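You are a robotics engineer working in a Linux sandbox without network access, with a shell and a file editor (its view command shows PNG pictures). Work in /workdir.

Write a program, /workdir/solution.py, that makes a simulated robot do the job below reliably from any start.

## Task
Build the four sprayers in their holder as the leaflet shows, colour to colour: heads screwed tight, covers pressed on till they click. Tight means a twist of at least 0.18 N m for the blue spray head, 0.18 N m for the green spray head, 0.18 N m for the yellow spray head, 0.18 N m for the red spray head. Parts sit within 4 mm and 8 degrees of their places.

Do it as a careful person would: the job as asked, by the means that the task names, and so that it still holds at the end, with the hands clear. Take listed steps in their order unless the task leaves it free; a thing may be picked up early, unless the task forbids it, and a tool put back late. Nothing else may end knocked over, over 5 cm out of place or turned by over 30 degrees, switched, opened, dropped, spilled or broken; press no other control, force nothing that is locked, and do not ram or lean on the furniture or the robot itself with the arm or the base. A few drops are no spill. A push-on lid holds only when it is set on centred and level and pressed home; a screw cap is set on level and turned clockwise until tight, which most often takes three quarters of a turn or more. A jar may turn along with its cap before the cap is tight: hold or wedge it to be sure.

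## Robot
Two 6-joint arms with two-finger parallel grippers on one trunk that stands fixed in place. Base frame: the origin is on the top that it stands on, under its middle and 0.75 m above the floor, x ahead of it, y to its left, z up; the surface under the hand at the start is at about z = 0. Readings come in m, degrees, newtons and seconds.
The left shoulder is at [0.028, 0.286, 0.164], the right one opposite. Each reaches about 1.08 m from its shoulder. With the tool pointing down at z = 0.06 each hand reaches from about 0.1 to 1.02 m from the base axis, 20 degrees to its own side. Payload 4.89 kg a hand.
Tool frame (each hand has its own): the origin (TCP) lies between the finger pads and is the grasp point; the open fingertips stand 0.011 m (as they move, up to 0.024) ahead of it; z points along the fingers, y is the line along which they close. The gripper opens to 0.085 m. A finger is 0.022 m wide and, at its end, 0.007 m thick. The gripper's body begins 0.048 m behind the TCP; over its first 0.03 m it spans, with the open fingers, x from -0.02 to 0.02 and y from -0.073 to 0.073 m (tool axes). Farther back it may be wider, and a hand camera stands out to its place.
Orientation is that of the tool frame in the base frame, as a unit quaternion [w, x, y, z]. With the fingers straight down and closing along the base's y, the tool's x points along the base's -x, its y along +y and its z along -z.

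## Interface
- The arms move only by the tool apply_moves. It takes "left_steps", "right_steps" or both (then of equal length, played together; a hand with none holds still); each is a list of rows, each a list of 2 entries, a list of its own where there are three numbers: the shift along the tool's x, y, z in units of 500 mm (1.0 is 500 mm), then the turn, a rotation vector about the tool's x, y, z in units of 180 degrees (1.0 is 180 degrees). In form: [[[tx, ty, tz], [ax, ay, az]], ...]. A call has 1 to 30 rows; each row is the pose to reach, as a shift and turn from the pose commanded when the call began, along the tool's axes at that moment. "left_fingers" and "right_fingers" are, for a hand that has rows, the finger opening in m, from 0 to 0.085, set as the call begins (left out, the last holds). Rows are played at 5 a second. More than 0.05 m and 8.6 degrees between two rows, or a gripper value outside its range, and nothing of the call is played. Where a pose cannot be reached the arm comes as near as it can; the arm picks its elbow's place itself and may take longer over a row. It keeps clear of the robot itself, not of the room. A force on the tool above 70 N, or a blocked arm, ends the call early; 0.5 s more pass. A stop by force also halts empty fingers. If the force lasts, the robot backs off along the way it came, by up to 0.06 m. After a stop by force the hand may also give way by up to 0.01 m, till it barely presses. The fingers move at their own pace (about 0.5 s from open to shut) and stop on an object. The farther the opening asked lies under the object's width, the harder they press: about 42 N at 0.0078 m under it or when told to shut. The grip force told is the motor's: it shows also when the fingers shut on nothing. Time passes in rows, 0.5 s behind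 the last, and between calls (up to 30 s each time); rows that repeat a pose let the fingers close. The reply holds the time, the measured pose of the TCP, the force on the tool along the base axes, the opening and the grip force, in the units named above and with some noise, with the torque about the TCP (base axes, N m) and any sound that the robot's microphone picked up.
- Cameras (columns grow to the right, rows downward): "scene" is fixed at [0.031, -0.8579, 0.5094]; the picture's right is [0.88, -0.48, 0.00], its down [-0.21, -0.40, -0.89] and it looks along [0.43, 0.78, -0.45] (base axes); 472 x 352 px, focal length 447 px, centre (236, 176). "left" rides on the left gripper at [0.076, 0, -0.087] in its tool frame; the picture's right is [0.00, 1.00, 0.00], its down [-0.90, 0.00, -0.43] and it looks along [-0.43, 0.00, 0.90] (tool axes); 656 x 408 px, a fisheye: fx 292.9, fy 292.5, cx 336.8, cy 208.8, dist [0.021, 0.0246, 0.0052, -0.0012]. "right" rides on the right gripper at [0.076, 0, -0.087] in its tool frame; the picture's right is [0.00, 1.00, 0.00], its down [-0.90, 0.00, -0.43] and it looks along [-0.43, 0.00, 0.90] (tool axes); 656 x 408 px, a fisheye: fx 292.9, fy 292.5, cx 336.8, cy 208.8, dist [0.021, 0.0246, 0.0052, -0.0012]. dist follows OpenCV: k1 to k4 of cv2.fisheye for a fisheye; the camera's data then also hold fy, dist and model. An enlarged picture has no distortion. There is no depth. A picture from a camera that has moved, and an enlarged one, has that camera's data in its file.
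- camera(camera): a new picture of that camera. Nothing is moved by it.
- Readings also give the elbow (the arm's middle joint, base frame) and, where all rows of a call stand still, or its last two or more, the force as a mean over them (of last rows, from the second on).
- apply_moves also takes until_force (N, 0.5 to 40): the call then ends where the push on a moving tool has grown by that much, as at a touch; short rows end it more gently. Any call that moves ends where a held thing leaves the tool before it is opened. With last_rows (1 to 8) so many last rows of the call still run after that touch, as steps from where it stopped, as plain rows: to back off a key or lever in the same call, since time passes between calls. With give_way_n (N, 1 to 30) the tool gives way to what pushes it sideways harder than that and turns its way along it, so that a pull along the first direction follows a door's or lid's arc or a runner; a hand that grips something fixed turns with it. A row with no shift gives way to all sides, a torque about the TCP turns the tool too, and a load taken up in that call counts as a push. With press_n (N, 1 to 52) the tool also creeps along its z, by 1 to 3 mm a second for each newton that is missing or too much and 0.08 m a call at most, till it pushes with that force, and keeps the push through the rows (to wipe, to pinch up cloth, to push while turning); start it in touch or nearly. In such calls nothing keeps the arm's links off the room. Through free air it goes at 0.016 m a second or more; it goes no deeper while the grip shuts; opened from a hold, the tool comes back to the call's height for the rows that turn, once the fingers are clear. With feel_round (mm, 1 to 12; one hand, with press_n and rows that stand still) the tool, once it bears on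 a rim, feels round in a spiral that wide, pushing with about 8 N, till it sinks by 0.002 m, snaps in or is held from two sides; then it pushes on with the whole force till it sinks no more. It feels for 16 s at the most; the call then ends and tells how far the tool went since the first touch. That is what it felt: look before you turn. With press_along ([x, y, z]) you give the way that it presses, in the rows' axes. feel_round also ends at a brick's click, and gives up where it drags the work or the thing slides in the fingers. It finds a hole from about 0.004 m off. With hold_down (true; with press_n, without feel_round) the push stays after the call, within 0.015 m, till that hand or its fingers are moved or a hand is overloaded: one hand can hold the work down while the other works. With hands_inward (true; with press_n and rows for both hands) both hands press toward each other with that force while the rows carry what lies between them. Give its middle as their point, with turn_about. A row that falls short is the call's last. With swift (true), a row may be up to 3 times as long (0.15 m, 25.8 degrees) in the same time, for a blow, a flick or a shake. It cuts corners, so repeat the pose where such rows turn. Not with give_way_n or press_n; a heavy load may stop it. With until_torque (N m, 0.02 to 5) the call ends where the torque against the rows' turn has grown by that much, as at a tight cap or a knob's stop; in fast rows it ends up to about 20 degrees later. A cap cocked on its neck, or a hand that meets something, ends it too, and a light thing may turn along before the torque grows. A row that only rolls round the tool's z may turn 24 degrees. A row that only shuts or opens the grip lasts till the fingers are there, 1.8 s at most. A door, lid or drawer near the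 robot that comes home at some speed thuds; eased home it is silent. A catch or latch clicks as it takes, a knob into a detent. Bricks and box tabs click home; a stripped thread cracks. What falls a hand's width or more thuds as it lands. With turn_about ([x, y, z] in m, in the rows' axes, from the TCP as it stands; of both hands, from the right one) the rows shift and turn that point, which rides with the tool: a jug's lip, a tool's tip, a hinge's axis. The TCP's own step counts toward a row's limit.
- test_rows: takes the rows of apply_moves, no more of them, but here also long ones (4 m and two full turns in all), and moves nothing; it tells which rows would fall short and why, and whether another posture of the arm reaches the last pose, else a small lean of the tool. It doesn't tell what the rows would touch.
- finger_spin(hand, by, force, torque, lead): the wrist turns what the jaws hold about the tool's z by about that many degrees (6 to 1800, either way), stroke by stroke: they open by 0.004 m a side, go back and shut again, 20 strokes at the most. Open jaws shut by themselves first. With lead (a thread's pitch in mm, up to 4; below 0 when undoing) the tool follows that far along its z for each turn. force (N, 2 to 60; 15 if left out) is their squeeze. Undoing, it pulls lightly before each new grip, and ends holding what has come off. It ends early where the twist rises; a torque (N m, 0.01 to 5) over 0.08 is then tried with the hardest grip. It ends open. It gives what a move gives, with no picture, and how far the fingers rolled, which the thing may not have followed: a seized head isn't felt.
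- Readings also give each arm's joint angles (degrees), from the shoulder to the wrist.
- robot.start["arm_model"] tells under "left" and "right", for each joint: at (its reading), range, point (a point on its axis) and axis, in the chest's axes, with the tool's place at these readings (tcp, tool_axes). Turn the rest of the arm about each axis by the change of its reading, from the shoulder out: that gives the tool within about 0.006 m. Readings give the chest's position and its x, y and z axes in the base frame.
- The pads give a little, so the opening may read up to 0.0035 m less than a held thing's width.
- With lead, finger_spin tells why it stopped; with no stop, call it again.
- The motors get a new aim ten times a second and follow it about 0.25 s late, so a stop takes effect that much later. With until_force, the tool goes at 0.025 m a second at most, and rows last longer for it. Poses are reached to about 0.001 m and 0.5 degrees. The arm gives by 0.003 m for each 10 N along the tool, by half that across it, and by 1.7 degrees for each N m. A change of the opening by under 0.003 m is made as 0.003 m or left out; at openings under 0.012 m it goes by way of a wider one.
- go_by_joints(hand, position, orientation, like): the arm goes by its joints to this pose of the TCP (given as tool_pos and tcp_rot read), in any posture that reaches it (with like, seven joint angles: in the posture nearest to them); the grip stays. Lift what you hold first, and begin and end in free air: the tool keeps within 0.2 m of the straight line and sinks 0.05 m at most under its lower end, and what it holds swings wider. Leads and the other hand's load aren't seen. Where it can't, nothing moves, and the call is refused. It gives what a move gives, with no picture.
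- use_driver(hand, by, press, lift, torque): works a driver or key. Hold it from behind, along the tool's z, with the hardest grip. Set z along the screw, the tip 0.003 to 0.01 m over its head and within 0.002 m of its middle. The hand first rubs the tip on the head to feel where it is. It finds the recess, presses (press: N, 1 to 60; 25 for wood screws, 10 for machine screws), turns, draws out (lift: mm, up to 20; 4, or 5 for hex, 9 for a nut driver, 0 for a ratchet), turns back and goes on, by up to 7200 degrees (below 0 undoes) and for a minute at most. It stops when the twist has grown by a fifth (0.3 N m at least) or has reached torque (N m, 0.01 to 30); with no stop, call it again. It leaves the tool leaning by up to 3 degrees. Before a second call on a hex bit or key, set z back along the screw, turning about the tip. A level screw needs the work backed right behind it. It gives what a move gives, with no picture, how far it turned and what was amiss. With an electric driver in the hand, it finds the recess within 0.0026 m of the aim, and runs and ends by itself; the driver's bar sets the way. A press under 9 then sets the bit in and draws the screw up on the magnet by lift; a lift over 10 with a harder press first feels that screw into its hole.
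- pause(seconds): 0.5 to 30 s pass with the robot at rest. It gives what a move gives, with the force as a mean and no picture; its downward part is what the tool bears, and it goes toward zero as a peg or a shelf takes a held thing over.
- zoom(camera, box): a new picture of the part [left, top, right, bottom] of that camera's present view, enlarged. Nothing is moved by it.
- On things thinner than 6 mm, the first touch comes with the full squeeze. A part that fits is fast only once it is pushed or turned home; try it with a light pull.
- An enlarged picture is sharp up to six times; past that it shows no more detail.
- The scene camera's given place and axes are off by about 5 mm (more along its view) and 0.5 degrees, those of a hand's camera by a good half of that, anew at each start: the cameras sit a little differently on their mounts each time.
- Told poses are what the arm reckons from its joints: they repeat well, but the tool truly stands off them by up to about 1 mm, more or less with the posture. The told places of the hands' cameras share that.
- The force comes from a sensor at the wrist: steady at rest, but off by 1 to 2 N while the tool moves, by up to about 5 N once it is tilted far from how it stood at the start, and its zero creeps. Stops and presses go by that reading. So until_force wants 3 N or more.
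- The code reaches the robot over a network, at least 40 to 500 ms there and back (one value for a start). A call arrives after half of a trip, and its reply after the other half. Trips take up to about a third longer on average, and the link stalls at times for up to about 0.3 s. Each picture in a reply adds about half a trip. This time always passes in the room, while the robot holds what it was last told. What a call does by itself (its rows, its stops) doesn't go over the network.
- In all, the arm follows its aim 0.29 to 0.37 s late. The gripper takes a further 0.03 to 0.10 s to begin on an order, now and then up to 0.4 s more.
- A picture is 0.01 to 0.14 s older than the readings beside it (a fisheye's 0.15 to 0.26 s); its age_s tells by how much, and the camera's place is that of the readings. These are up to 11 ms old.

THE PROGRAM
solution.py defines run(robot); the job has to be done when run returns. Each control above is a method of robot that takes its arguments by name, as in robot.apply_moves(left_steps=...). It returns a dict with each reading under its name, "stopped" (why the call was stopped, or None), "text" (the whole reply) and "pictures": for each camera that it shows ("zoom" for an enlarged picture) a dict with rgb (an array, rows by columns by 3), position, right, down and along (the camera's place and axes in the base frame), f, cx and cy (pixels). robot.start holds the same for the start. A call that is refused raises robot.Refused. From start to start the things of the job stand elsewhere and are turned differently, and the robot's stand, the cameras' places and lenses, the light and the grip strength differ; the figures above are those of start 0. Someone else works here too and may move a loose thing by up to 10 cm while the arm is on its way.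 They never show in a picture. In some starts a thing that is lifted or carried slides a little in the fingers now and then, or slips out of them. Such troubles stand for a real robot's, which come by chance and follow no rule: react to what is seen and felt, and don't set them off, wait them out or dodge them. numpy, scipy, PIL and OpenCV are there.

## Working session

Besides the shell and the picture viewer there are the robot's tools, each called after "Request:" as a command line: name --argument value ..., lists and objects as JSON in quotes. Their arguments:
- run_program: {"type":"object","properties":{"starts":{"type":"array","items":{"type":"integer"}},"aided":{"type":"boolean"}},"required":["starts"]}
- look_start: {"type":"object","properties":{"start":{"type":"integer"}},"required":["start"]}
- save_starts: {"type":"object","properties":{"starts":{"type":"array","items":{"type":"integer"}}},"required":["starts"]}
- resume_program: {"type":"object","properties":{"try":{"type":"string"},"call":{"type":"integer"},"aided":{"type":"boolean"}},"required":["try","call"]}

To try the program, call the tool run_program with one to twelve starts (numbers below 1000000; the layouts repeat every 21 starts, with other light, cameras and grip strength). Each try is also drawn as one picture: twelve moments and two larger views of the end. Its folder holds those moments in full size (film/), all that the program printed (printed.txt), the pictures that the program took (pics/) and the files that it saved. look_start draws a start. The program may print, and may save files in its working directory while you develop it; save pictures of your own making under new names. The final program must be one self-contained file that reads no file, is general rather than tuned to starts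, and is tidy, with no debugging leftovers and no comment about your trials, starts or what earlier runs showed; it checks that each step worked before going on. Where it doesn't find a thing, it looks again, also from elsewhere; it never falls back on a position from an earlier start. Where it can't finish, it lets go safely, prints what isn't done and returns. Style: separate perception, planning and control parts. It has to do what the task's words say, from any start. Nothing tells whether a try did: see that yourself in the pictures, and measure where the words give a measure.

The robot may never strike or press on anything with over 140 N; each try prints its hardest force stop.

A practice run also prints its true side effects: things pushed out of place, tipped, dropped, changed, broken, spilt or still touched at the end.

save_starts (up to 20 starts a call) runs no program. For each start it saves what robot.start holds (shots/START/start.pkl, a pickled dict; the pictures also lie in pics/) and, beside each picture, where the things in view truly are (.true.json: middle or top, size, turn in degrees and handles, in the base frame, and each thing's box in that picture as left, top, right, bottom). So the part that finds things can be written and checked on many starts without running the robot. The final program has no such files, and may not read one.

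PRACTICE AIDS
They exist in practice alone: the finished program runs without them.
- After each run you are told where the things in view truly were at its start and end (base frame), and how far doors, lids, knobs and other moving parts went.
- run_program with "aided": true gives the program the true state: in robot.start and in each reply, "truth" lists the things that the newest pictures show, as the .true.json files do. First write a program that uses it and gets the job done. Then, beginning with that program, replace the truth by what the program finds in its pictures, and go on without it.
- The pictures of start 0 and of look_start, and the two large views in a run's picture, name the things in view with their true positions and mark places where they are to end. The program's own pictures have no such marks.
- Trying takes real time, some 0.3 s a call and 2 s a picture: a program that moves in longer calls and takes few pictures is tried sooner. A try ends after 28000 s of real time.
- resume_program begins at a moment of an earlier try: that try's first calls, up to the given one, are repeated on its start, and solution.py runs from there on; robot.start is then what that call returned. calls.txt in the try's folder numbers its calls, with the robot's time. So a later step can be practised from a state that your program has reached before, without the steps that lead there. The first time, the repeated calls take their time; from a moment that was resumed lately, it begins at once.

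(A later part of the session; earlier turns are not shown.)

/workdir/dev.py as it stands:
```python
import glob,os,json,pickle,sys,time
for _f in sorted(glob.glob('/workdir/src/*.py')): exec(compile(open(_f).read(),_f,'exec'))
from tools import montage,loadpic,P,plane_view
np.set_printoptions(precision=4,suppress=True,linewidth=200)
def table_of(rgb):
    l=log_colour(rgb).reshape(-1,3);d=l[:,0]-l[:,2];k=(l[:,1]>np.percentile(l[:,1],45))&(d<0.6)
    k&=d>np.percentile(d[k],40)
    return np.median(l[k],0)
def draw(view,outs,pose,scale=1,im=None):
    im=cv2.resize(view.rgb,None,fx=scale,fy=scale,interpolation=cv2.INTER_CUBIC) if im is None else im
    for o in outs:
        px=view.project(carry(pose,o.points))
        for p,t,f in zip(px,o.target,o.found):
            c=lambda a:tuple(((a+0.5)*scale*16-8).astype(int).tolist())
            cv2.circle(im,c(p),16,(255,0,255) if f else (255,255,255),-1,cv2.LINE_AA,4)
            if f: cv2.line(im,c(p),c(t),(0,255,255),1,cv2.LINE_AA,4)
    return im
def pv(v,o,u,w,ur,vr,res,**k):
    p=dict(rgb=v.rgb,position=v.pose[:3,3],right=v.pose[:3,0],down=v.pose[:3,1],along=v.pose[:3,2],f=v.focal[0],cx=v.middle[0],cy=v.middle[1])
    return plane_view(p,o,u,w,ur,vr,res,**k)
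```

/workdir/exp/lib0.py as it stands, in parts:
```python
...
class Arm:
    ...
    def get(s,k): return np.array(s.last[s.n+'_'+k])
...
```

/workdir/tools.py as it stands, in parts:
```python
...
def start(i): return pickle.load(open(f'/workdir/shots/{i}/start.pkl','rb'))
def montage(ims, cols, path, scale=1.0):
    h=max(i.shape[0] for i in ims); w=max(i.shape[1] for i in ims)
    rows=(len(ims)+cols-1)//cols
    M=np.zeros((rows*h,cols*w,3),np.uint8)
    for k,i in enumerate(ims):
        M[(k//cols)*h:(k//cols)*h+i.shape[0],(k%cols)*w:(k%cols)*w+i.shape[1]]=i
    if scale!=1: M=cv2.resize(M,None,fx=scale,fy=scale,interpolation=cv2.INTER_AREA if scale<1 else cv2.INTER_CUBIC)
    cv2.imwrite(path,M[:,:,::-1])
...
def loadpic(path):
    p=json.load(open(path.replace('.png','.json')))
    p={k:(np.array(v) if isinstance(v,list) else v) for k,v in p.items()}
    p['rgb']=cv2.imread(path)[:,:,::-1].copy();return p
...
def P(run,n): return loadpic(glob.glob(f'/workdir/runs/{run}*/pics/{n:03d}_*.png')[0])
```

View /workdir/start0/pics/000_scene.png

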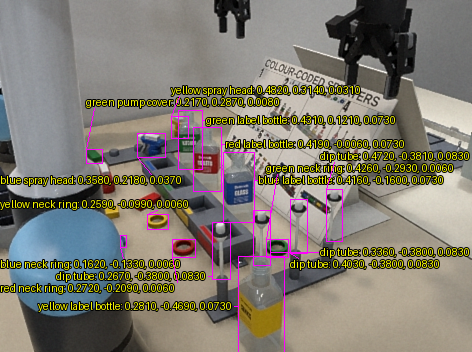

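```bash
cd /workdir; head -c 7000 tmp/truth.txt; cat > t.py <<'E'
from tools import *
ims=[start(i)['pictures']['scene']['rgb'] for i in range(20)]
montage(ims,4,'tmp/a.png')
E
python t.py
```

```text
--- 0
   blue label bottle [0.416, -0.16, 0.073] 168.0 0 [0.0, 0.146] 
   blue neck ring [0.162, -0.133, 0.006] -53.0 0 [0.0, 0.011] 
   blue pump cover [0.637, 0.198, 0.008] 100.0 0 [0.0, 0.016] 
   blue spray head [0.358, 0.218, 0.037] 124.0 0 [0.008, 0.066] 
   dip tube [0.267, -0.38, 0.083] -90.0 1 [0.008, 0.159] 
   green label bottle [0.431, 0.121, 0.073] 152.0 0 [0.0, 0.146] 
   green neck ring [0.426, -0.293, 0.006] -85.0 0 [0.0, 0.011] 
   green pump cover [0.217, 0.287, 0.008] 97.0 0 [0.0, 0.016] 
   red label bottle [0.419, -0.006, 0.073] 142.0 0 [0.0, 0.146] 
   red neck ring [0.272, -0.209, 0.006] -50.0 0 [0.0, 0.011] 
   yellow label bottle [0.281, -0.469, 0.073] 93.0 0 [0.0, 0.146] 
   yellow neck ring [0.259, -0.099, 0.006] 171.0 0 [0.0, 0.011] 
   yellow spray head [0.482, 0.314, 0.031] -84.0 5 [-0.001, 0.064] 
--- 1
   blue label bottle [0.257, -0.196, 0.073] 106.0 0 [0.0, 0.146] 
   blue neck ring [0.138, -0.304, 0.006] -88.0 0 [0.0, 0.011] 
   blue pump cover [0.271, 0.054, 0.008] -15.0 0 [0.0, 0.016] 
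   blue spray head [0.262, 0.154, 0.029] 130.0 0 [0.0, 0.058] 
   dip tube [0.267, -0.38, 0.083] -90.0 1 [0.008, 0.159] 
   green label bottle [0.543, 0.186, 0.073] 7.0 0 [0.0, 0.146] 
   green neck ring [0.139, -0.207, 0.006] 33.0 0 [0.0, 0.011] 
   green pump cover [0.107, -0.079, 0.008] 30.0 0 [0.0, 0.016] 
   green spray head [0.324, 0.357, 0.029] 2.0 0 [0.0, 0.058] 
   red label bottle [0.422, 0.126, 0.073] -9.0 0 [0.0, 0.146] 
   red neck ring [0.333, -0.48, 0.006] 133.0 0 [0.0, 0.011] 
   yellow label bottle [0.578, -0.348, 0.073] -163.0 0 [0.0, 0.146] 
   yellow neck ring [0.193, -0.116, 0.006] -68.0 0 [0.0, 0.011] 
--- 2
   blue label bottle [0.467, 0.067, 0.073] -110.0 0 [0.0, 0.146] 
   blue neck ring [0.427, -0.137, 0.006] -144.0 0 [0.0, 0.011] 
   blue pump cover [0.188, 0.124, 0.008] -169.0 0 [0.0, 0.016] 
   blue spray head [0.375, 0.363, 0.029] 149.0 0 [0.0, 0.058] 
   dip tube [0.267, -0.38, 0.083] -90.0 1 [0.008, 0.159] 
   green label bottle [0.27, -0.041, 0.073] 69.0 0 [0.0, 0.146] 
   green neck ring [0.277, -0.312, 0.006] 29.0 0 [0.0, 0.011] 
   green pump cover [0.075, 0.153, 0.008] -46.0 0 [0.0, 0.016] 
   green spray head [0.222, 0.254, 0.029] -80.0 0 [0.0, 0.058] 
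   red label bottle [0.428, -0.042, 0.073] 63.0 0 [0.0, 0.146] 
   red neck ring [0.441, -0.264, 0.006] 162.0 0 [0.0, 0.011] 
   yellow label bottle [0.314, -0.443, 0.073] -56.0 0 [0.0, 0.146] 
   yellow neck ring [0.066, -0.223, 0.006] -32.0 0 [0.0, 0.011] 
--- 3
   blue label bottle [0.381, -0.113, 0.073] -48.0 0 [0.0, 0.146] 
   blue neck ring [0.416, -0.21, 0.006] -113.0 0 [0.0, 0.011] 
   blue pump cover [0.402, 0.184, 0.008] 131.0 0 [0.0, 0.016] 
   blue spray head [0.247, 0.287, 0.037] -73.0 0 [0.008, 0.066] 
   dip tube [0.217, -0.33, 0.083] -90.0 1 [0.008, 0.159] 
   dip tube [0.286, -0.33, 0.083] -90.0 0 [0.008, 0.159] 
   green label bottle [0.37, 0.434, 0.073] -71.0 0 [0.0, 0.146] 
   green neck ring [0.51, -0.395, 0.006] 166.0 0 [0.0, 0.011] 
   green pump cover [-0.001, 0.1, 0.008] -151.0 0 [0.0, 0.016] 
   green spray head [0.112, 0.283, 0.029] -178.0 0 [0.0, 0.058] 
   red label bottle [0.4, 0.084, 0.073] -81.0 0 [0.0, 0.146] 
   red neck ring [0.43, -0.39, 0.006] 68.0 0 [0.0, 0.011] 
   yellow label bottle [0.335, -0.273, 0.073] -11.0 0 [0.0, 0.146] 
   yellow neck ring [0.224, -0.049, 0.006] 18.0 0 [0.0, 0.011] 
--- 4
   blue label bottle [0.446, -0.218, 0.073] -88.0 0 [0.0, 0.146] 
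   blue neck ring [0.099, 0.035, 0.006] 131.0 0 [0.0, 0.011] 
   blue pump cover [0.252, 0.051, 0.008] 33.0 0 [0.0, 0.016] 
   blue spray head [0.531, 0.401, 0.029] 12.0 0 [0.0, 0.058] 
   dip tube [0.267, -0.33, 0.083] -90.0 1 [0.008, 0.159] 
   green label bottle [0.46, -0.068, 0.073] 92.0 0 [0.0, 0.146] 
   green neck ring [0.165, -0.29, 0.006] -61.0 0 [0.0, 0.011] 
   green pump cover [0.435, 0.052, 0.008] 88.0 0 [0.0, 0.016] 
   green spray head [0.185, 0.282, 0.015] 99.0 100 [-0.006, 0.037] 
   red label bottle [0.566, -0.299, 0.073] 161.0 0 [0.0, 0.146] 
   red neck ring [0.235, -0.061, 0.006] -123.0 0 [0.0, 0.011] 
   yellow label bottle [0.352, -0.429, 0.073] 77.0 0 [0.0, 0.146] 
   yellow neck ring [0.162, -0.222, 0.006] 91.0 0 [0.0, 0.011] 
--- 5
   blue label bottle [0.418, -0.119, 0.073] -21.0 0 [0.0, 0.146] 
   blue neck ring [0.211, -0.491, 0.006] -93.0 0 [0.0, 0.011] 
   blue pump cover [0.146, -0.105, 0.008] -175.0 0 [0.0, 0.016] 
   blue spray head [0.566, 0.218, 0.029] 35.0 0 [0.0, 0.058] 
   dip tube [0.267, -0.38, 0.083] -90.0 1 [0.008, 0.159] 
   green label bottle [0.451, 0.152, 0.073] -67.0 0 [0.0, 0.146] 
   green neck ring [0.257, -0.268, 0.006] -153.0 0 [0.0, 0.011] 
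   green spray head [0.156, 0.034, 0.029] -37.0 0 [0.0, 0.058] 
   red label bottle [0.425, -0.001, 0.073] 69.0 0 [0.0, 0.146] 
   red neck ring [0.162, -0.28, 0.006] 7.0 0 [0.0, 0.011] 
   yellow label bottle [0.438, -0.254, 0.073] -163.0 0 [0.0, 0.146] 
   yellow neck ring [0.255, -0.18, 0.006] -37.0 0 [0.0, 0.011] 
   yellow spray head [0.451, 0.284, 0.037] 15.0 0 [0.008, 0.066] 
--- 6
   blue label bottle [0.443, -0.11, 0.073] -90.0 0 [0.0, 0.146] 
   blue neck ring [0.229, -0.126, 0.006] 164.0 0 [0.0, 0.011] 
   blue pump cover [0.434, 0.339, 0.008] 143.0 0 [0.0, 0.016] 
   blue spray head [0.051, 0.097, 0.029] 138.0 0 [0.0, 0.058] 
   dip tube [0.267, -0.38, 0.083] -90.0 1 [0.008, 0.159] 
   green label bottle [0.553, 0.198, 0.073] -87.0 0 [0.0, 0.146] 
   green neck ring [0.532, -0.337, 0.006] 144.0 0 [0.0, 0.011] 
   green pump cover [0.329, 0.354, 0.008] 16.0 0 [0.0, 0.016] 
   green spray head [0.384, 0.232, 0.037] 109.0 0 [0.008, 0.066] 
   red label bottle [0.455, 0.019, 0.073] -108.0 0 [0.0, 0.146] 
   red neck ring [0.194, -0.376, 0.006] -71.0 0 [0.0, 0.011] 
   yellow label bottle [0.467, -0.223, 0.073] -117.0 0 [0.0, 0.146] 
   yellow neck ring [0.169, -0.22, 0.006] -75.0 0 [0.0, 0.011] 
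--- 7
   blue label bottle [0.359, 0.114, 0.073] -91.0 0 [0.0, 0.146] 
   blue neck ring [0.052, -0.264, 0.006] 10.0 0 [0.0, 0.011] 
   blue pump cover [0.341, 0.214, 0.008] 161.0 0 [0.0, 0.016] 
   blue spray head [0.327, 0.304, 0.037] 85.0 0 [0.008, 0.066] 
   dip tube [0.217, -0.33, 0.083] -90.0 1 [0.008, 0.159] 
   dip tube [0.286, -0.33, 0.083] -90.0 0 [0.008, 0.159] 
   green label bottle [0.413, 0.236, 0.073] 92.0 0 [0.0, 0.146] 
   green neck ring [0.153, -0.141, 0.006] 96.0 0 [0.0, 0.011] 
   green pump cover [0.097, 0.126, 0.008] -157.0 0 [0.0, 0.016] 
   green spray head [0.212, 0.258, 0.036] 98.0 18 [-0.004, 0.076] 
   red label bottle [0.39, -0.036, 0.073] 91.0 0 [0.0, 0.146] 
   red neck ring [0.365, -0.213, 0.006] 118.0 0 [0.0, 0.011] 
   yellow label bottle [0.136, -0.033, 0.073] -35.0 0 [0.0, 0.146] 
   yellow neck ring [0.229, -0.168, 0.006] 52.0 0 [0.0, 0.011] 
--- 8
   blue label bottle [0.422, -0.094, 0.073] -40.0 0 [0.0, 0.146] 
   blue neck ring [0.248, -0.396, 0.006] 122.0 0 [0.0, 0.011] 
   blue pump cover [0.232, 0.136, 0.008] -117.0 0 [0.0, 0.016] 
   bl
```

View /workdir/tmp/a.png

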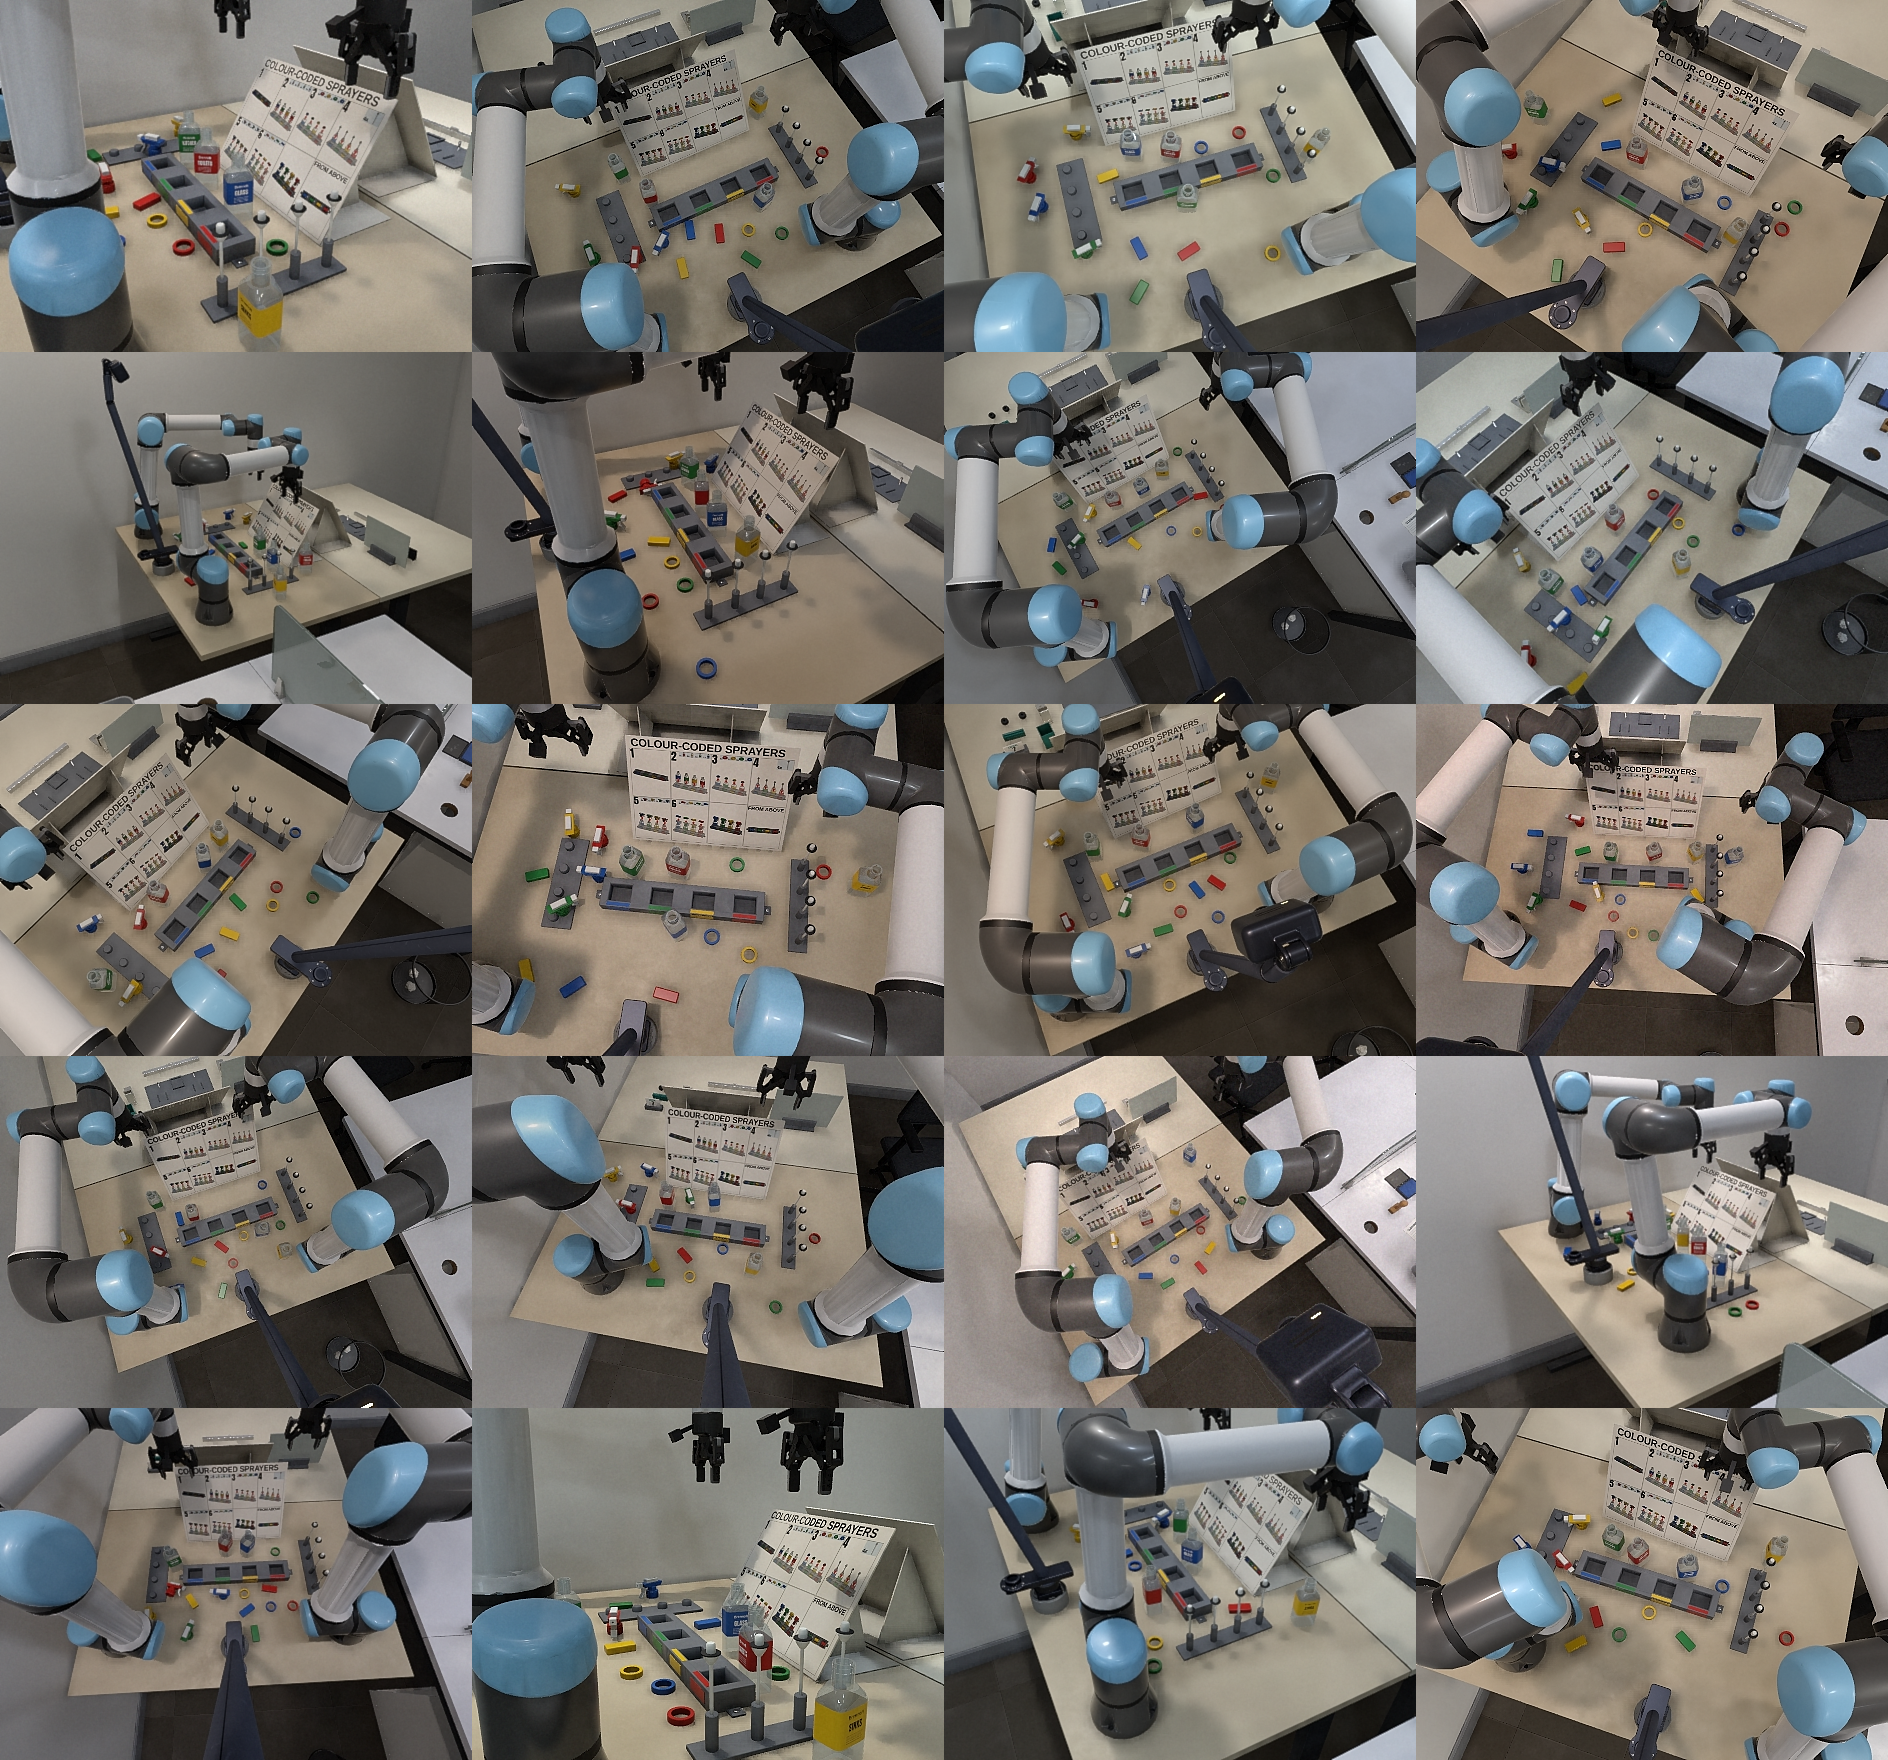

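```bash
cd /workdir; ls shots/3 shots/3/pics; python - <<'E'
import json,glob
for f in sorted(glob.glob('shots/3/pics/*.true.json'))[:1]:
    d=json.load(open(f)); print(type(d)); print(json.dumps(d)[:1500])
import collections
names=collections.Counter()
allt={}
for i in range(20):
    T={}
    for f in glob.glob(f'shots/{i}/**/*.true.json',recursive=True):
        d=json.load(open(f))
        for t in (d if isinstance(d,list) else d.get('things',d)):
            T[t['name']]=t
    allt[i]=T
    names.update(T.keys())
print(names)
E
ls runs/007_start18; head -c 1500 runs/007_start18/calls.txt
```

```text
shots/3:
pics
start.pkl

shots/3/pics:
000_left.json
000_left.png
000_left.true.json
000_right.json
000_right.png
000_right.true.json
000_scene.json
000_scene.png
000_scene.true.json
<class 'dict'>
{"time_s": 0.0, "things": [{"name": "blue label bottle", "centre": [0.381, -0.113, 0.073], "size": [0.056, 0.044, 0.146], "yaw": -48.0, "tilt": 0, "foot_top_z": [0.0, 0.146], "box": [69, -120, 231, 22]}, {"name": "blue neck ring", "centre": [0.416, -0.21, 0.006], "size": [0.042, 0.04, 0.011], "yaw": -113.0, "tilt": 0, "foot_top_z": [0.0, 0.011], "box": [108, -15, 147, 26]}, {"name": "dip tube", "centre": [0.217, -0.33, 0.083], "size": [0.026, 0.026, 0.151], "yaw": -90.0, "tilt": 1, "foot_top_z": [0.008, 0.159]}, {"name": "green label bottle", "centre": [0.37, 0.434, 0.073], "size": [0.056, 0.044, 0.146], "yaw": -71.0, "tilt": 0, "foot_top_z": [0.0, 0.146], "box": [530, -93, 671, 42]}, {"name": "green neck ring", "centre": [0.51, -0.395, 0.006], "size": [0.042, 0.04, 0.011], "yaw": 166.0, "tilt": 0, "foot_top_z": [0.0, 0.011], "box": [38, 72, 65, 105]}, {"name": "dip tube", "centre": [0.286, -0.33, 0.083], "size": [0.026, 0.026, 0.151], "yaw": -90.0, "tilt": 0, "foot_top_z": [0.008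, 0.159]}, {"name": "yellow label bottle", "centre": [0.335, -0.273, 0.073], "size": [0.056, 0.044, 0.146], "yaw": -11.0, "tilt": 0, "foot_top_z": [0.0, 0.146], "box": [9, -116, 143, 20]}, {"name": "yellow neck ring", "centre": [0.224, -0.049, 0.006], "size": [0.042, 0.04, 0.011], "yaw": 18.0, "tilt": 0, "foot_top_z": [0.0, 0.011]}, {"name": "dip tube", "centre": [0.353, -0.33, 0.083], "size": [0.026, 0.026, 0.151], "yaw": -90.0, "tilt": 1, "foot_top_z": [0.008, 0.159], "box": [19, -36, 46, -9]}, {"n
Counter({'blue label bottle': 20, 'blue neck ring': 20, 'dip tube': 20, 'green label bottle': 20, 'green neck ring': 20, 'yellow label bottle': 20, 'yellow neck ring': 20, 'red label bottle': 20, 'red neck ring': 20, 'blue spray head': 20, 'blue pump cover': 20, 'green pump cover': 19, 'green spray head': 18, 'yellow spray head': 3})
calls.txt
film
film.png
pics
printed.txt
solution.py
1 1.8 s apply_moves
2 5.0 s apply_moves
3 5.2 s zoom
4 5.5 s zoom
5 5.9 s zoom
6 7.7 s apply_moves
7 8.0 s zoom
8 8.3 s zoom
9 8.7 s zoom
10 11.9 s apply_moves
11 12.2 s zoom
12 12.5 s zoom
13 12.9 s zoom
14 14.7 s apply_moves
15 14.9 s zoom
16 15.3 s zoom
17 15.6 s zoom
18 18.9 s apply_moves
19 19.1 s zoom
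20 19.5 s zoom
21 19.8 s zoom
22 21.7 s apply_moves
23 21.9 s zoom
24 22.2 s zoom
25 22.6 s zoom
26 25.8 s apply_moves
27 26.1 s zoom
28 26.4 s zoom
29 26.8 s zoom
30 29.8 s apply_moves
31 30.1 s zoom
32 30.4 s zoom
33 30.8 s zoom
34 34.0 s apply_moves
35 34.2 s zoom
36 34.6 s zoom
37 35.0 s zoom
38 36.8 s apply_moves
39 37.0 s zoom
40 37.4 s zoom
41 37.7 s zoom
42 41.0 s apply_moves
43 41.2 s zoom
44 41.5 s zoom
45 41.9 s zoom
46 44.9 s apply_moves
47 45.2 s zoom
48 45.5 s zoom
49 45.9 s zoom
50 46.3 s zoom
51 46.6 s zoom
52 47.0 s zoom
53 50.4 s apply_moves
54 50.7 s zoom
55 51.0 s zoom
56 54.2 s apply_moves
57 54.5 s zoom
58 54.8 s camera
59 57.7 s apply_moves
60 57.9 s zoom
61 58.3 s camera
62 61.1 s apply_moves
63 62.8 s apply_moves
64 63.0 s zoom
65 63.4 s camera
66 66.8 s apply_moves
67 67.0 s zoom
68 67.4 s camera
```

```bash
cd /workdir; cat > t.py <<'E'
from dev import *
import matplotlib
E
python t.py 2>&1 | tail -1; cat > t.py <<'E'
from dev import *
ims=[P('007',n)['rgb'] for n in (64,65,67,68,58,61)]
montage(ims,3,'tmp/a.png')
for n in (64,65,67,68): p=P('007',n);print(n,p['position'],p['along'],p['f'])
pts={}
for i in range(20):
    for f in glob.glob(f'shots/{i}/pics/*.true.json'):
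        for t in json.load(open(f))['things']: pts[(i,t['name'],tuple(np.round(t['centre'],2)))]=t
for w in ('bottle','ring','tube','head','cover'):
    c=np.array([t['centre'] for k,t in pts.items() if w in k[1]]);print(w,len(c),c.min(0),c.max(0))
im=np.full((800,1300,3),255,np.uint8)
for k,t in pts.items():
    x,y=t['centre'][:2];col=[c for w,c in (('bottle',(0,0,255)),('ring',(0,160,0)),('tube',(0,0,0)),('head',(255,0,0)),('cover',(255,150,0))) if w in k[1]][0]
    cv2.circle(im,(int(650-y*1000),int(700-x*1000)),4,col,-1)
for y in (.42,-.42): cv2.circle(im,(int(650-y*1000),640),75,(0,0,0))
cv2.circle(im,(650,700),50,(0,0,0))
cv2.imwrite('tmp/b.png',im[...,::-1])
E
python t.py
```

```text
ModuleNotFoundError: No module named 'matplotlib'Traceback (most recent call last):
  File "/workdir/t.py", line 2, in <module>
    ims=[P('007',n)['rgb'] for n in (64,65,67,68,58,61)]
         ~^^^^^^^^^
  File "/workdir/tools.py", line 43, in P
    def P(run,n): return loadpic(glob.glob(f'/workdir/runs/{run}*/pics/{n:03d}_*.png')[0])
                                 ~~~~~~~~~~~~~~~~~~~~~~~~~~~~~~~~~~~~~~~~~~~~~~~~~~~~~^^^
IndexError: list index out of range
```

View /workdir/tmp/a.png

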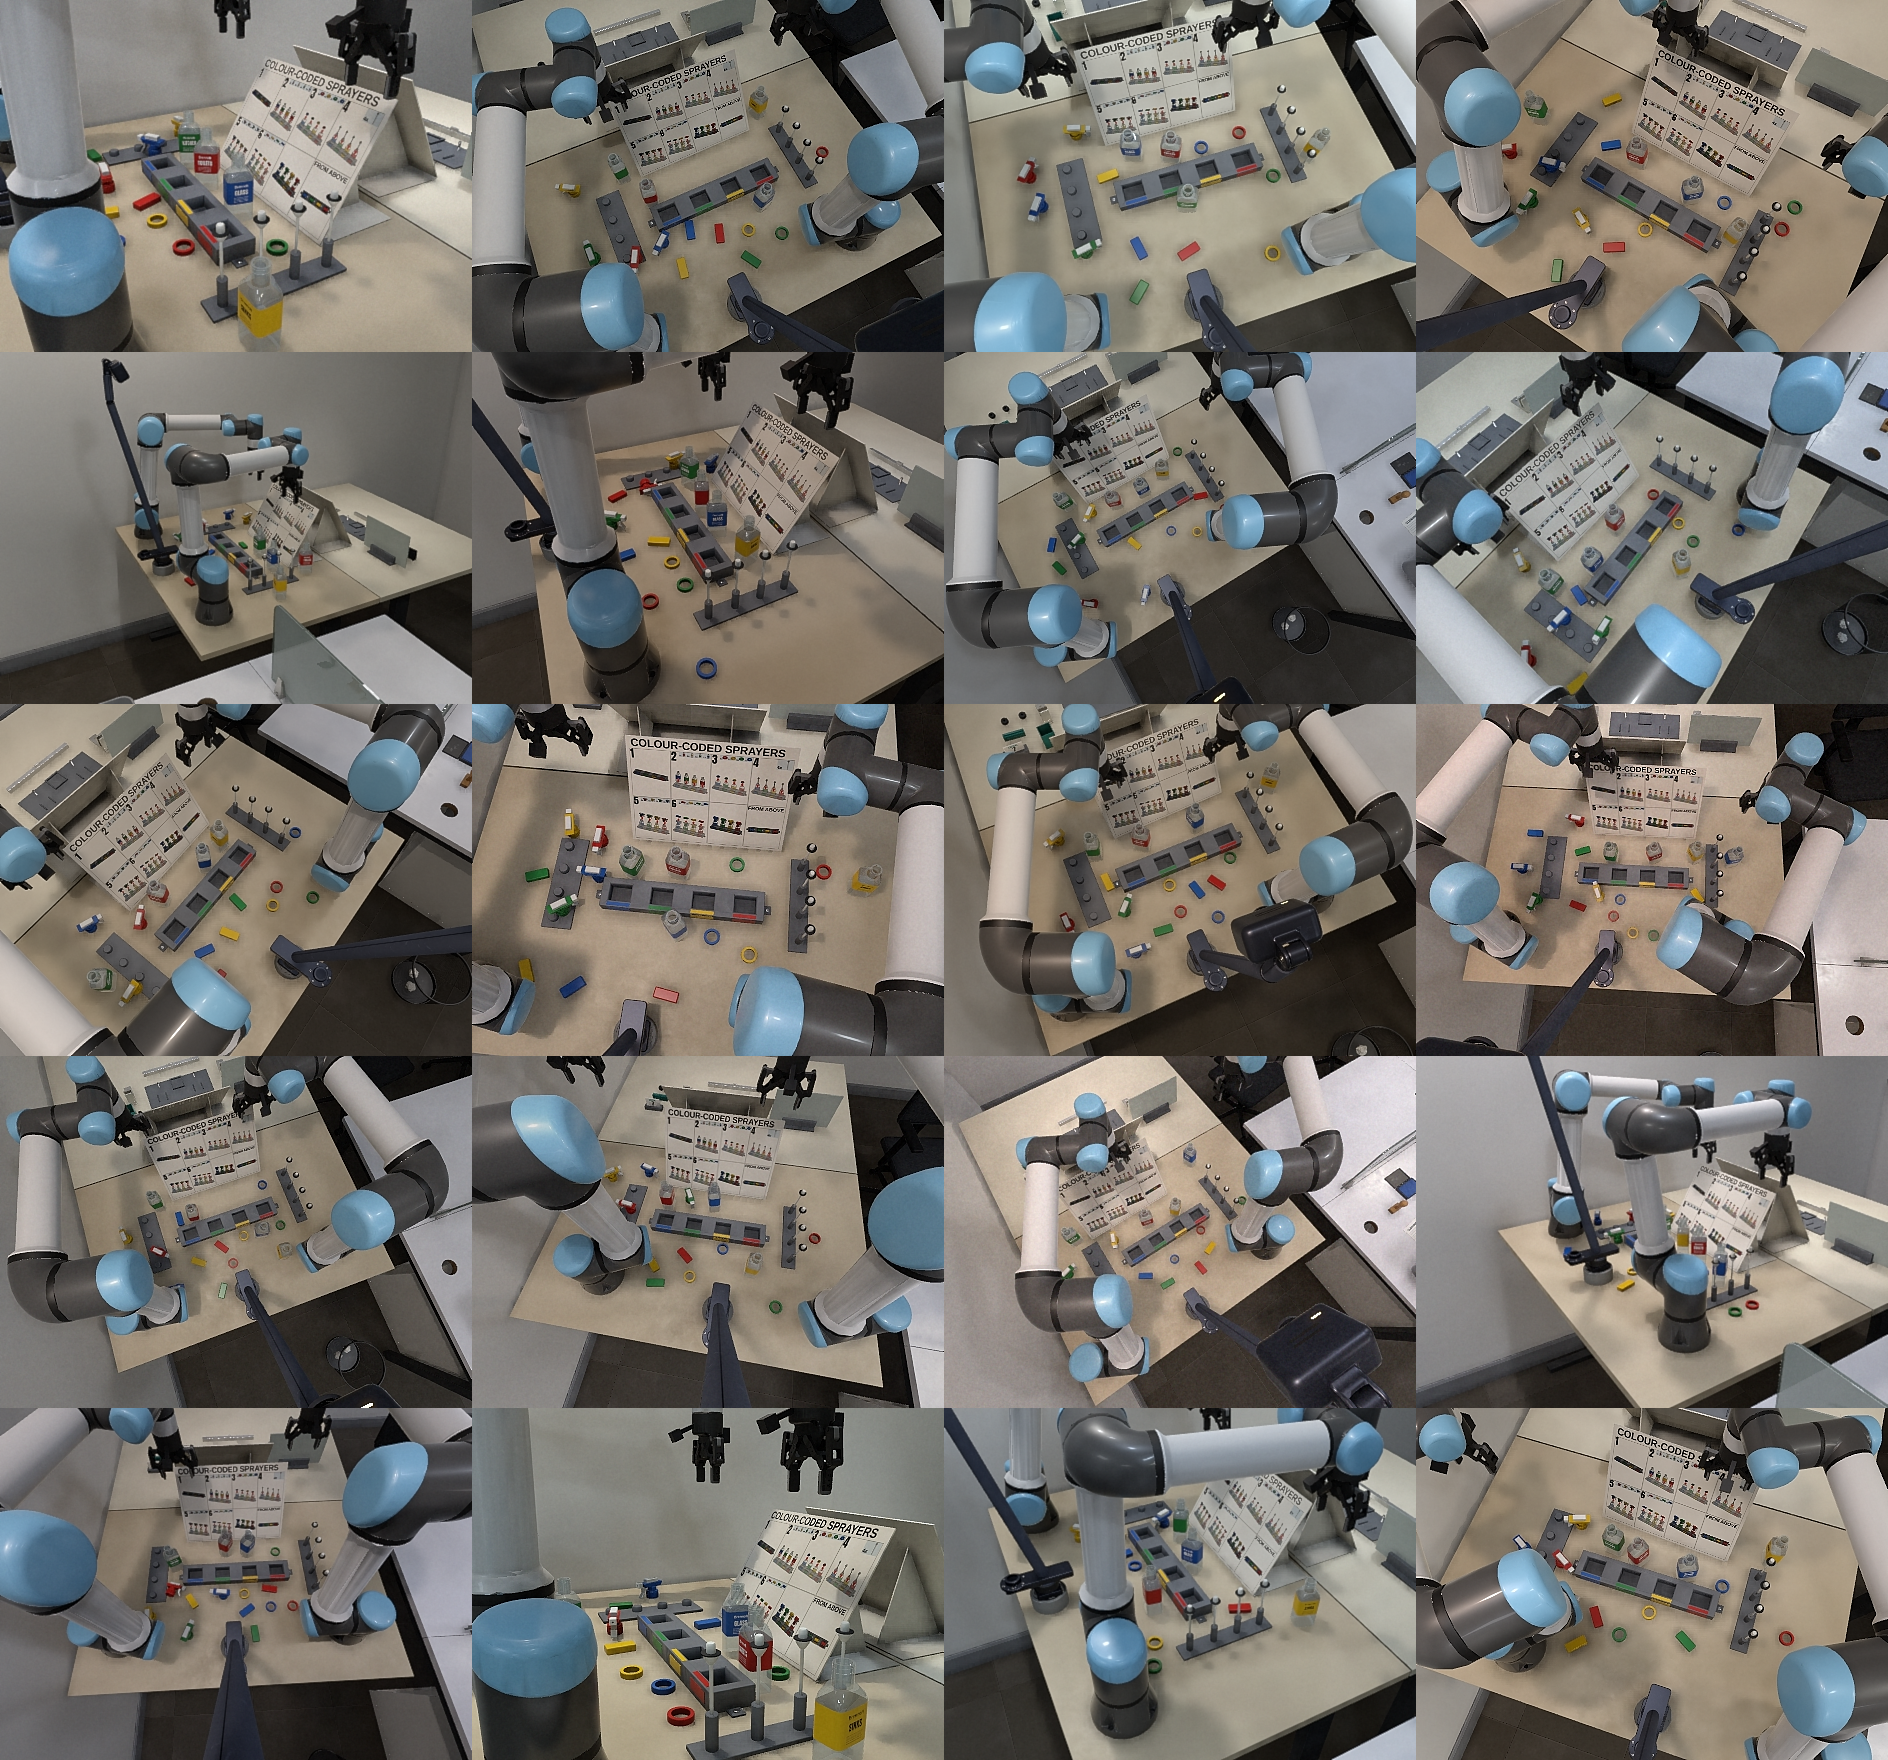

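View /workdir/tmp/b.png

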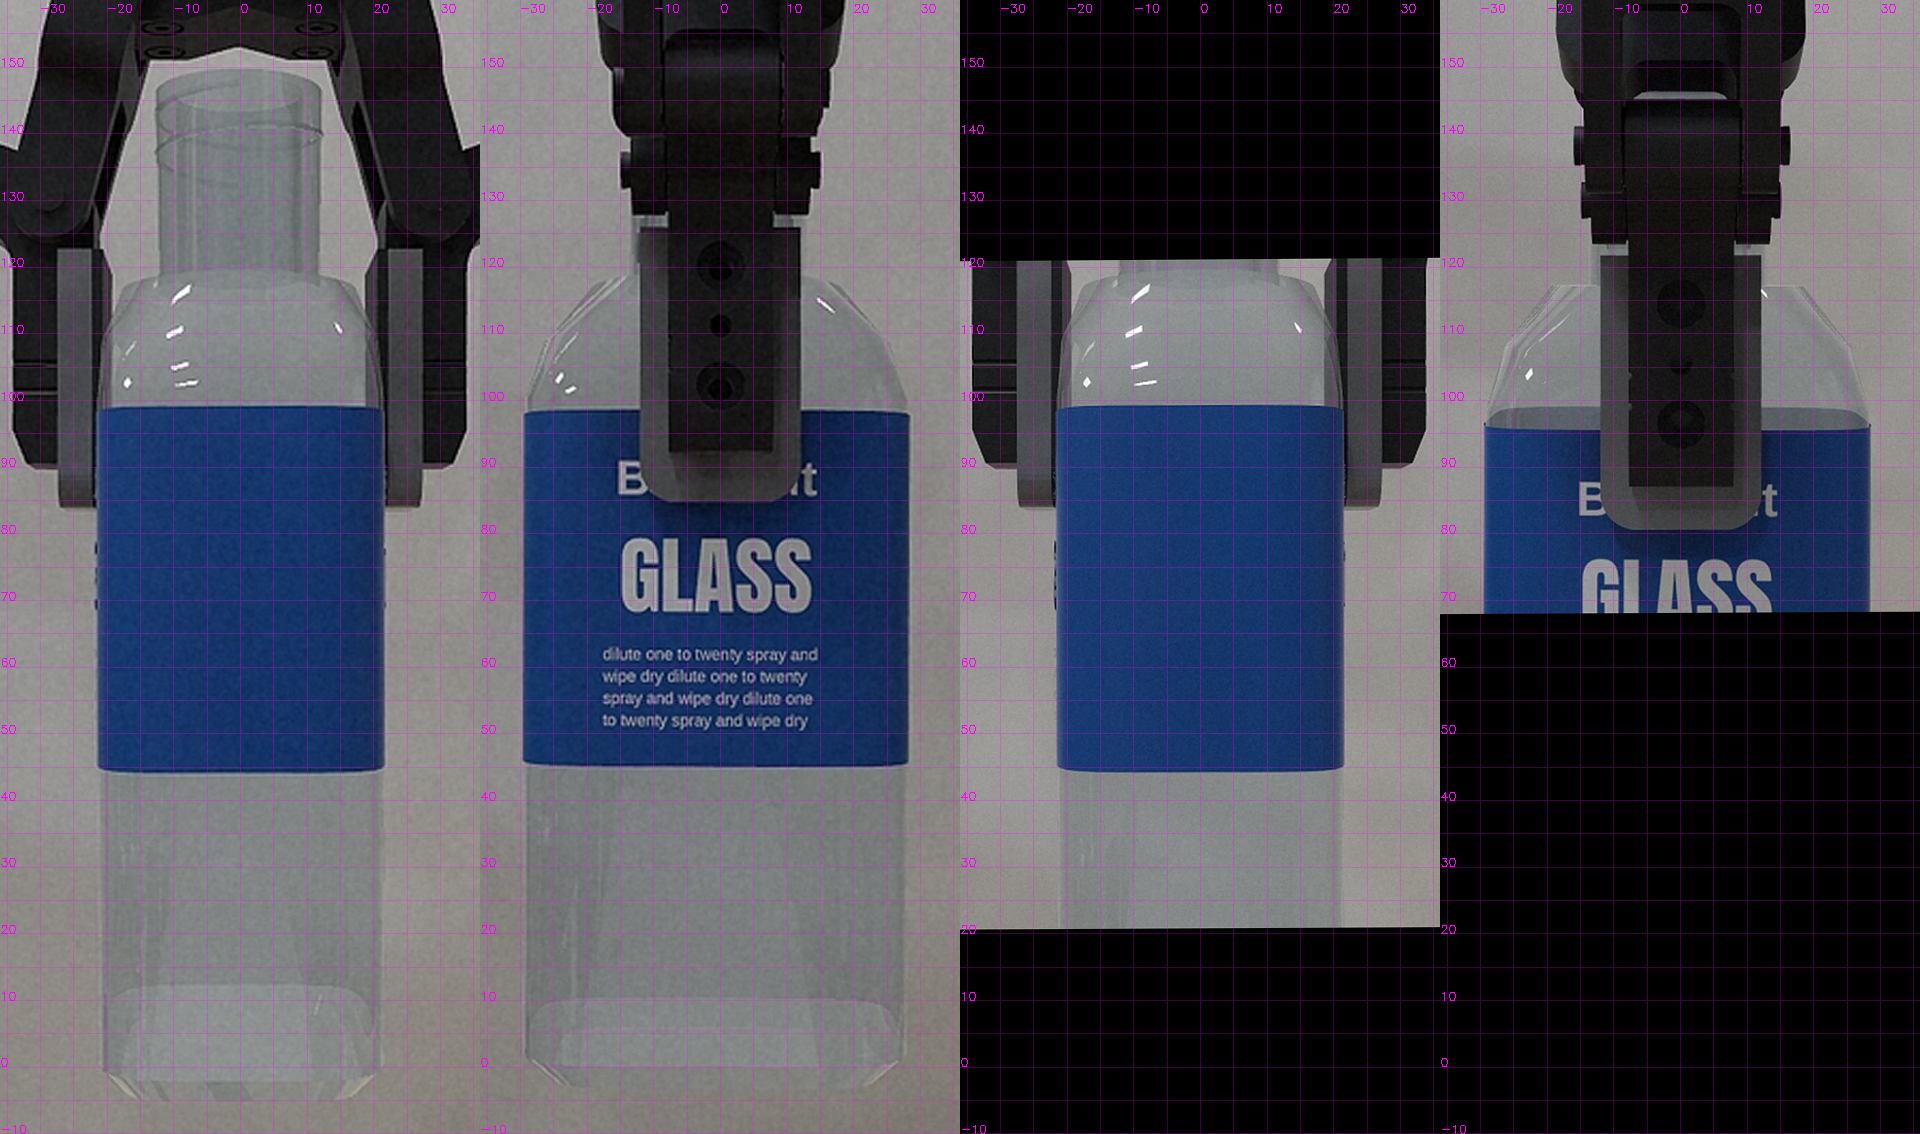

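```bash
cd /workdir; ls runs/007_start18/pics | grep png | tail -12 | tr '\n' ' '; cat > t.py <<'E'
from dev import *
fs=sorted(glob.glob('runs/007_start18/pics/*.png'))[-4:]
ps=[loadpic(f) for f in fs]
montage([p['rgb'] for p in ps],2,'tmp/a.png')
for f,p in zip(fs,ps): print(f,p['position'],p['along'],p['f'])
pts={}
for i in range(20):
    for f in glob.glob(f'shots/{i}/pics/*.true.json'):
        for t in json.load(open(f))['things']: pts[(i,t['name'],tuple(np.round(t['centre'],2)))]=t
for w in ('bottle','ring','tube','head','cover'):
    c=np.array([t['centre'] for k,t in pts.items() if w in k[1]]);print(w,len(c),c.min(0),c.max(0))
im=np.full((800,1300,3),255,np.uint8)
for k,t in pts.items():
    x,y=t['centre'][:2];col=[c for w,c in (('bottle',(0,0,255)),('ring',(0,160,0)),('tube',(0,0,0)),('head',(255,0,0)),('cover',(255,150,0))) if w in k[1]][0]
    cv2.circle(im,(int(650-y*1000),int(700-x*1000)),4,col,-1)
for y in (.42,-.42): cv2.circle(im,(int(650-y*1000),640),75,(0,0,0))
cv2.circle(im,(650,700),50,(0,0,0))
cv2.imwrite('tmp/b.png',cv2.resize(im[...,::-1],None,fx=.7,fy=.7,interpolation=cv2.INTER_AREA))
E
python t.py
```

```text
058_zoom.png 059_zoom.png 061_zoom.png 062_zoom.png 065_zoom.png 066_right.png 068_zoom.png 069_right.png 073_zoom.png 074_left.png 077_zoom.png 078_left.png runs/007_start18/pics/073_zoom.png [0.3651 0.3006 0.46  ] [ 0.0114 -0.0022 -0.9999] 825.3
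runs/007_start18/pics/074_left.png [0.3653 0.3007 0.46  ] [ 0.0112 -0.0025 -0.9999] 292.9
runs/007_start18/pics/077_zoom.png [0.369  0.106  0.4159] [ 0.0076  0.4322 -0.9017] 825.8
runs/007_start18/pics/078_left.png [0.369 0.106 0.416] [ 0.008   0.4318 -0.9019] 292.9
bottle 80 [ 0.093 -0.538  0.073] [0.612 0.507 0.073]
ring 80 [ 0.048 -0.491  0.006] [0.532 0.16  0.006]
tube 80 [ 0.167 -0.381  0.083] [ 0.472 -0.18   0.083]
head 41 [0.051 0.034 0.015] [0.566 0.517 0.037]
cover 39 [-0.019 -0.105  0.008] [0.637 0.564 0.008]
```

View /workdir/tmp/b.png

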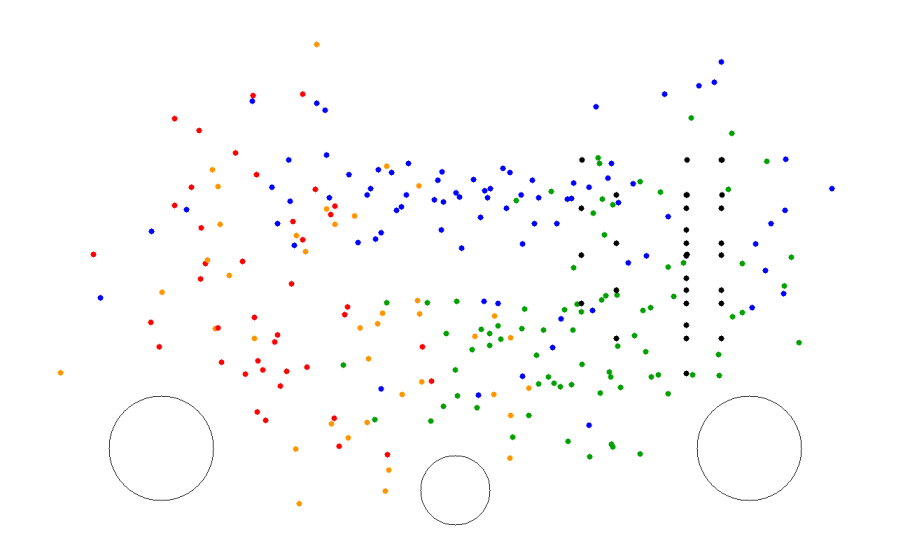

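```bash
cd /workdir; cat > t.py <<'E'
from dev import *
ps=[P('007',n) for n in (65,66,68,69)]
montage([p['rgb'] for p in ps],2,'tmp/a.png')
for p in ps: print(p['position'],p['along'],p['right'],p['f'])
E
python t.py
```

```text
[ 0.3824 -0.0301  0.5964] [ 0.4329 -0.0012 -0.9015] [ 0.0023  1.     -0.0002] 406.5
[ 0.3823 -0.0301  0.5964] [ 0.4329 -0.0017 -0.9014] [ 0.003   1.     -0.0004] 292.9
[ 0.5389 -0.2537  0.5966] [ 0.1463  0.4084 -0.901 ] [-0.939   0.3437  0.0034] 406.3
[ 0.5388 -0.2535  0.5967] [ 0.1469  0.4079 -0.9011] [-0.9388  0.3443  0.0029] 292.9
```

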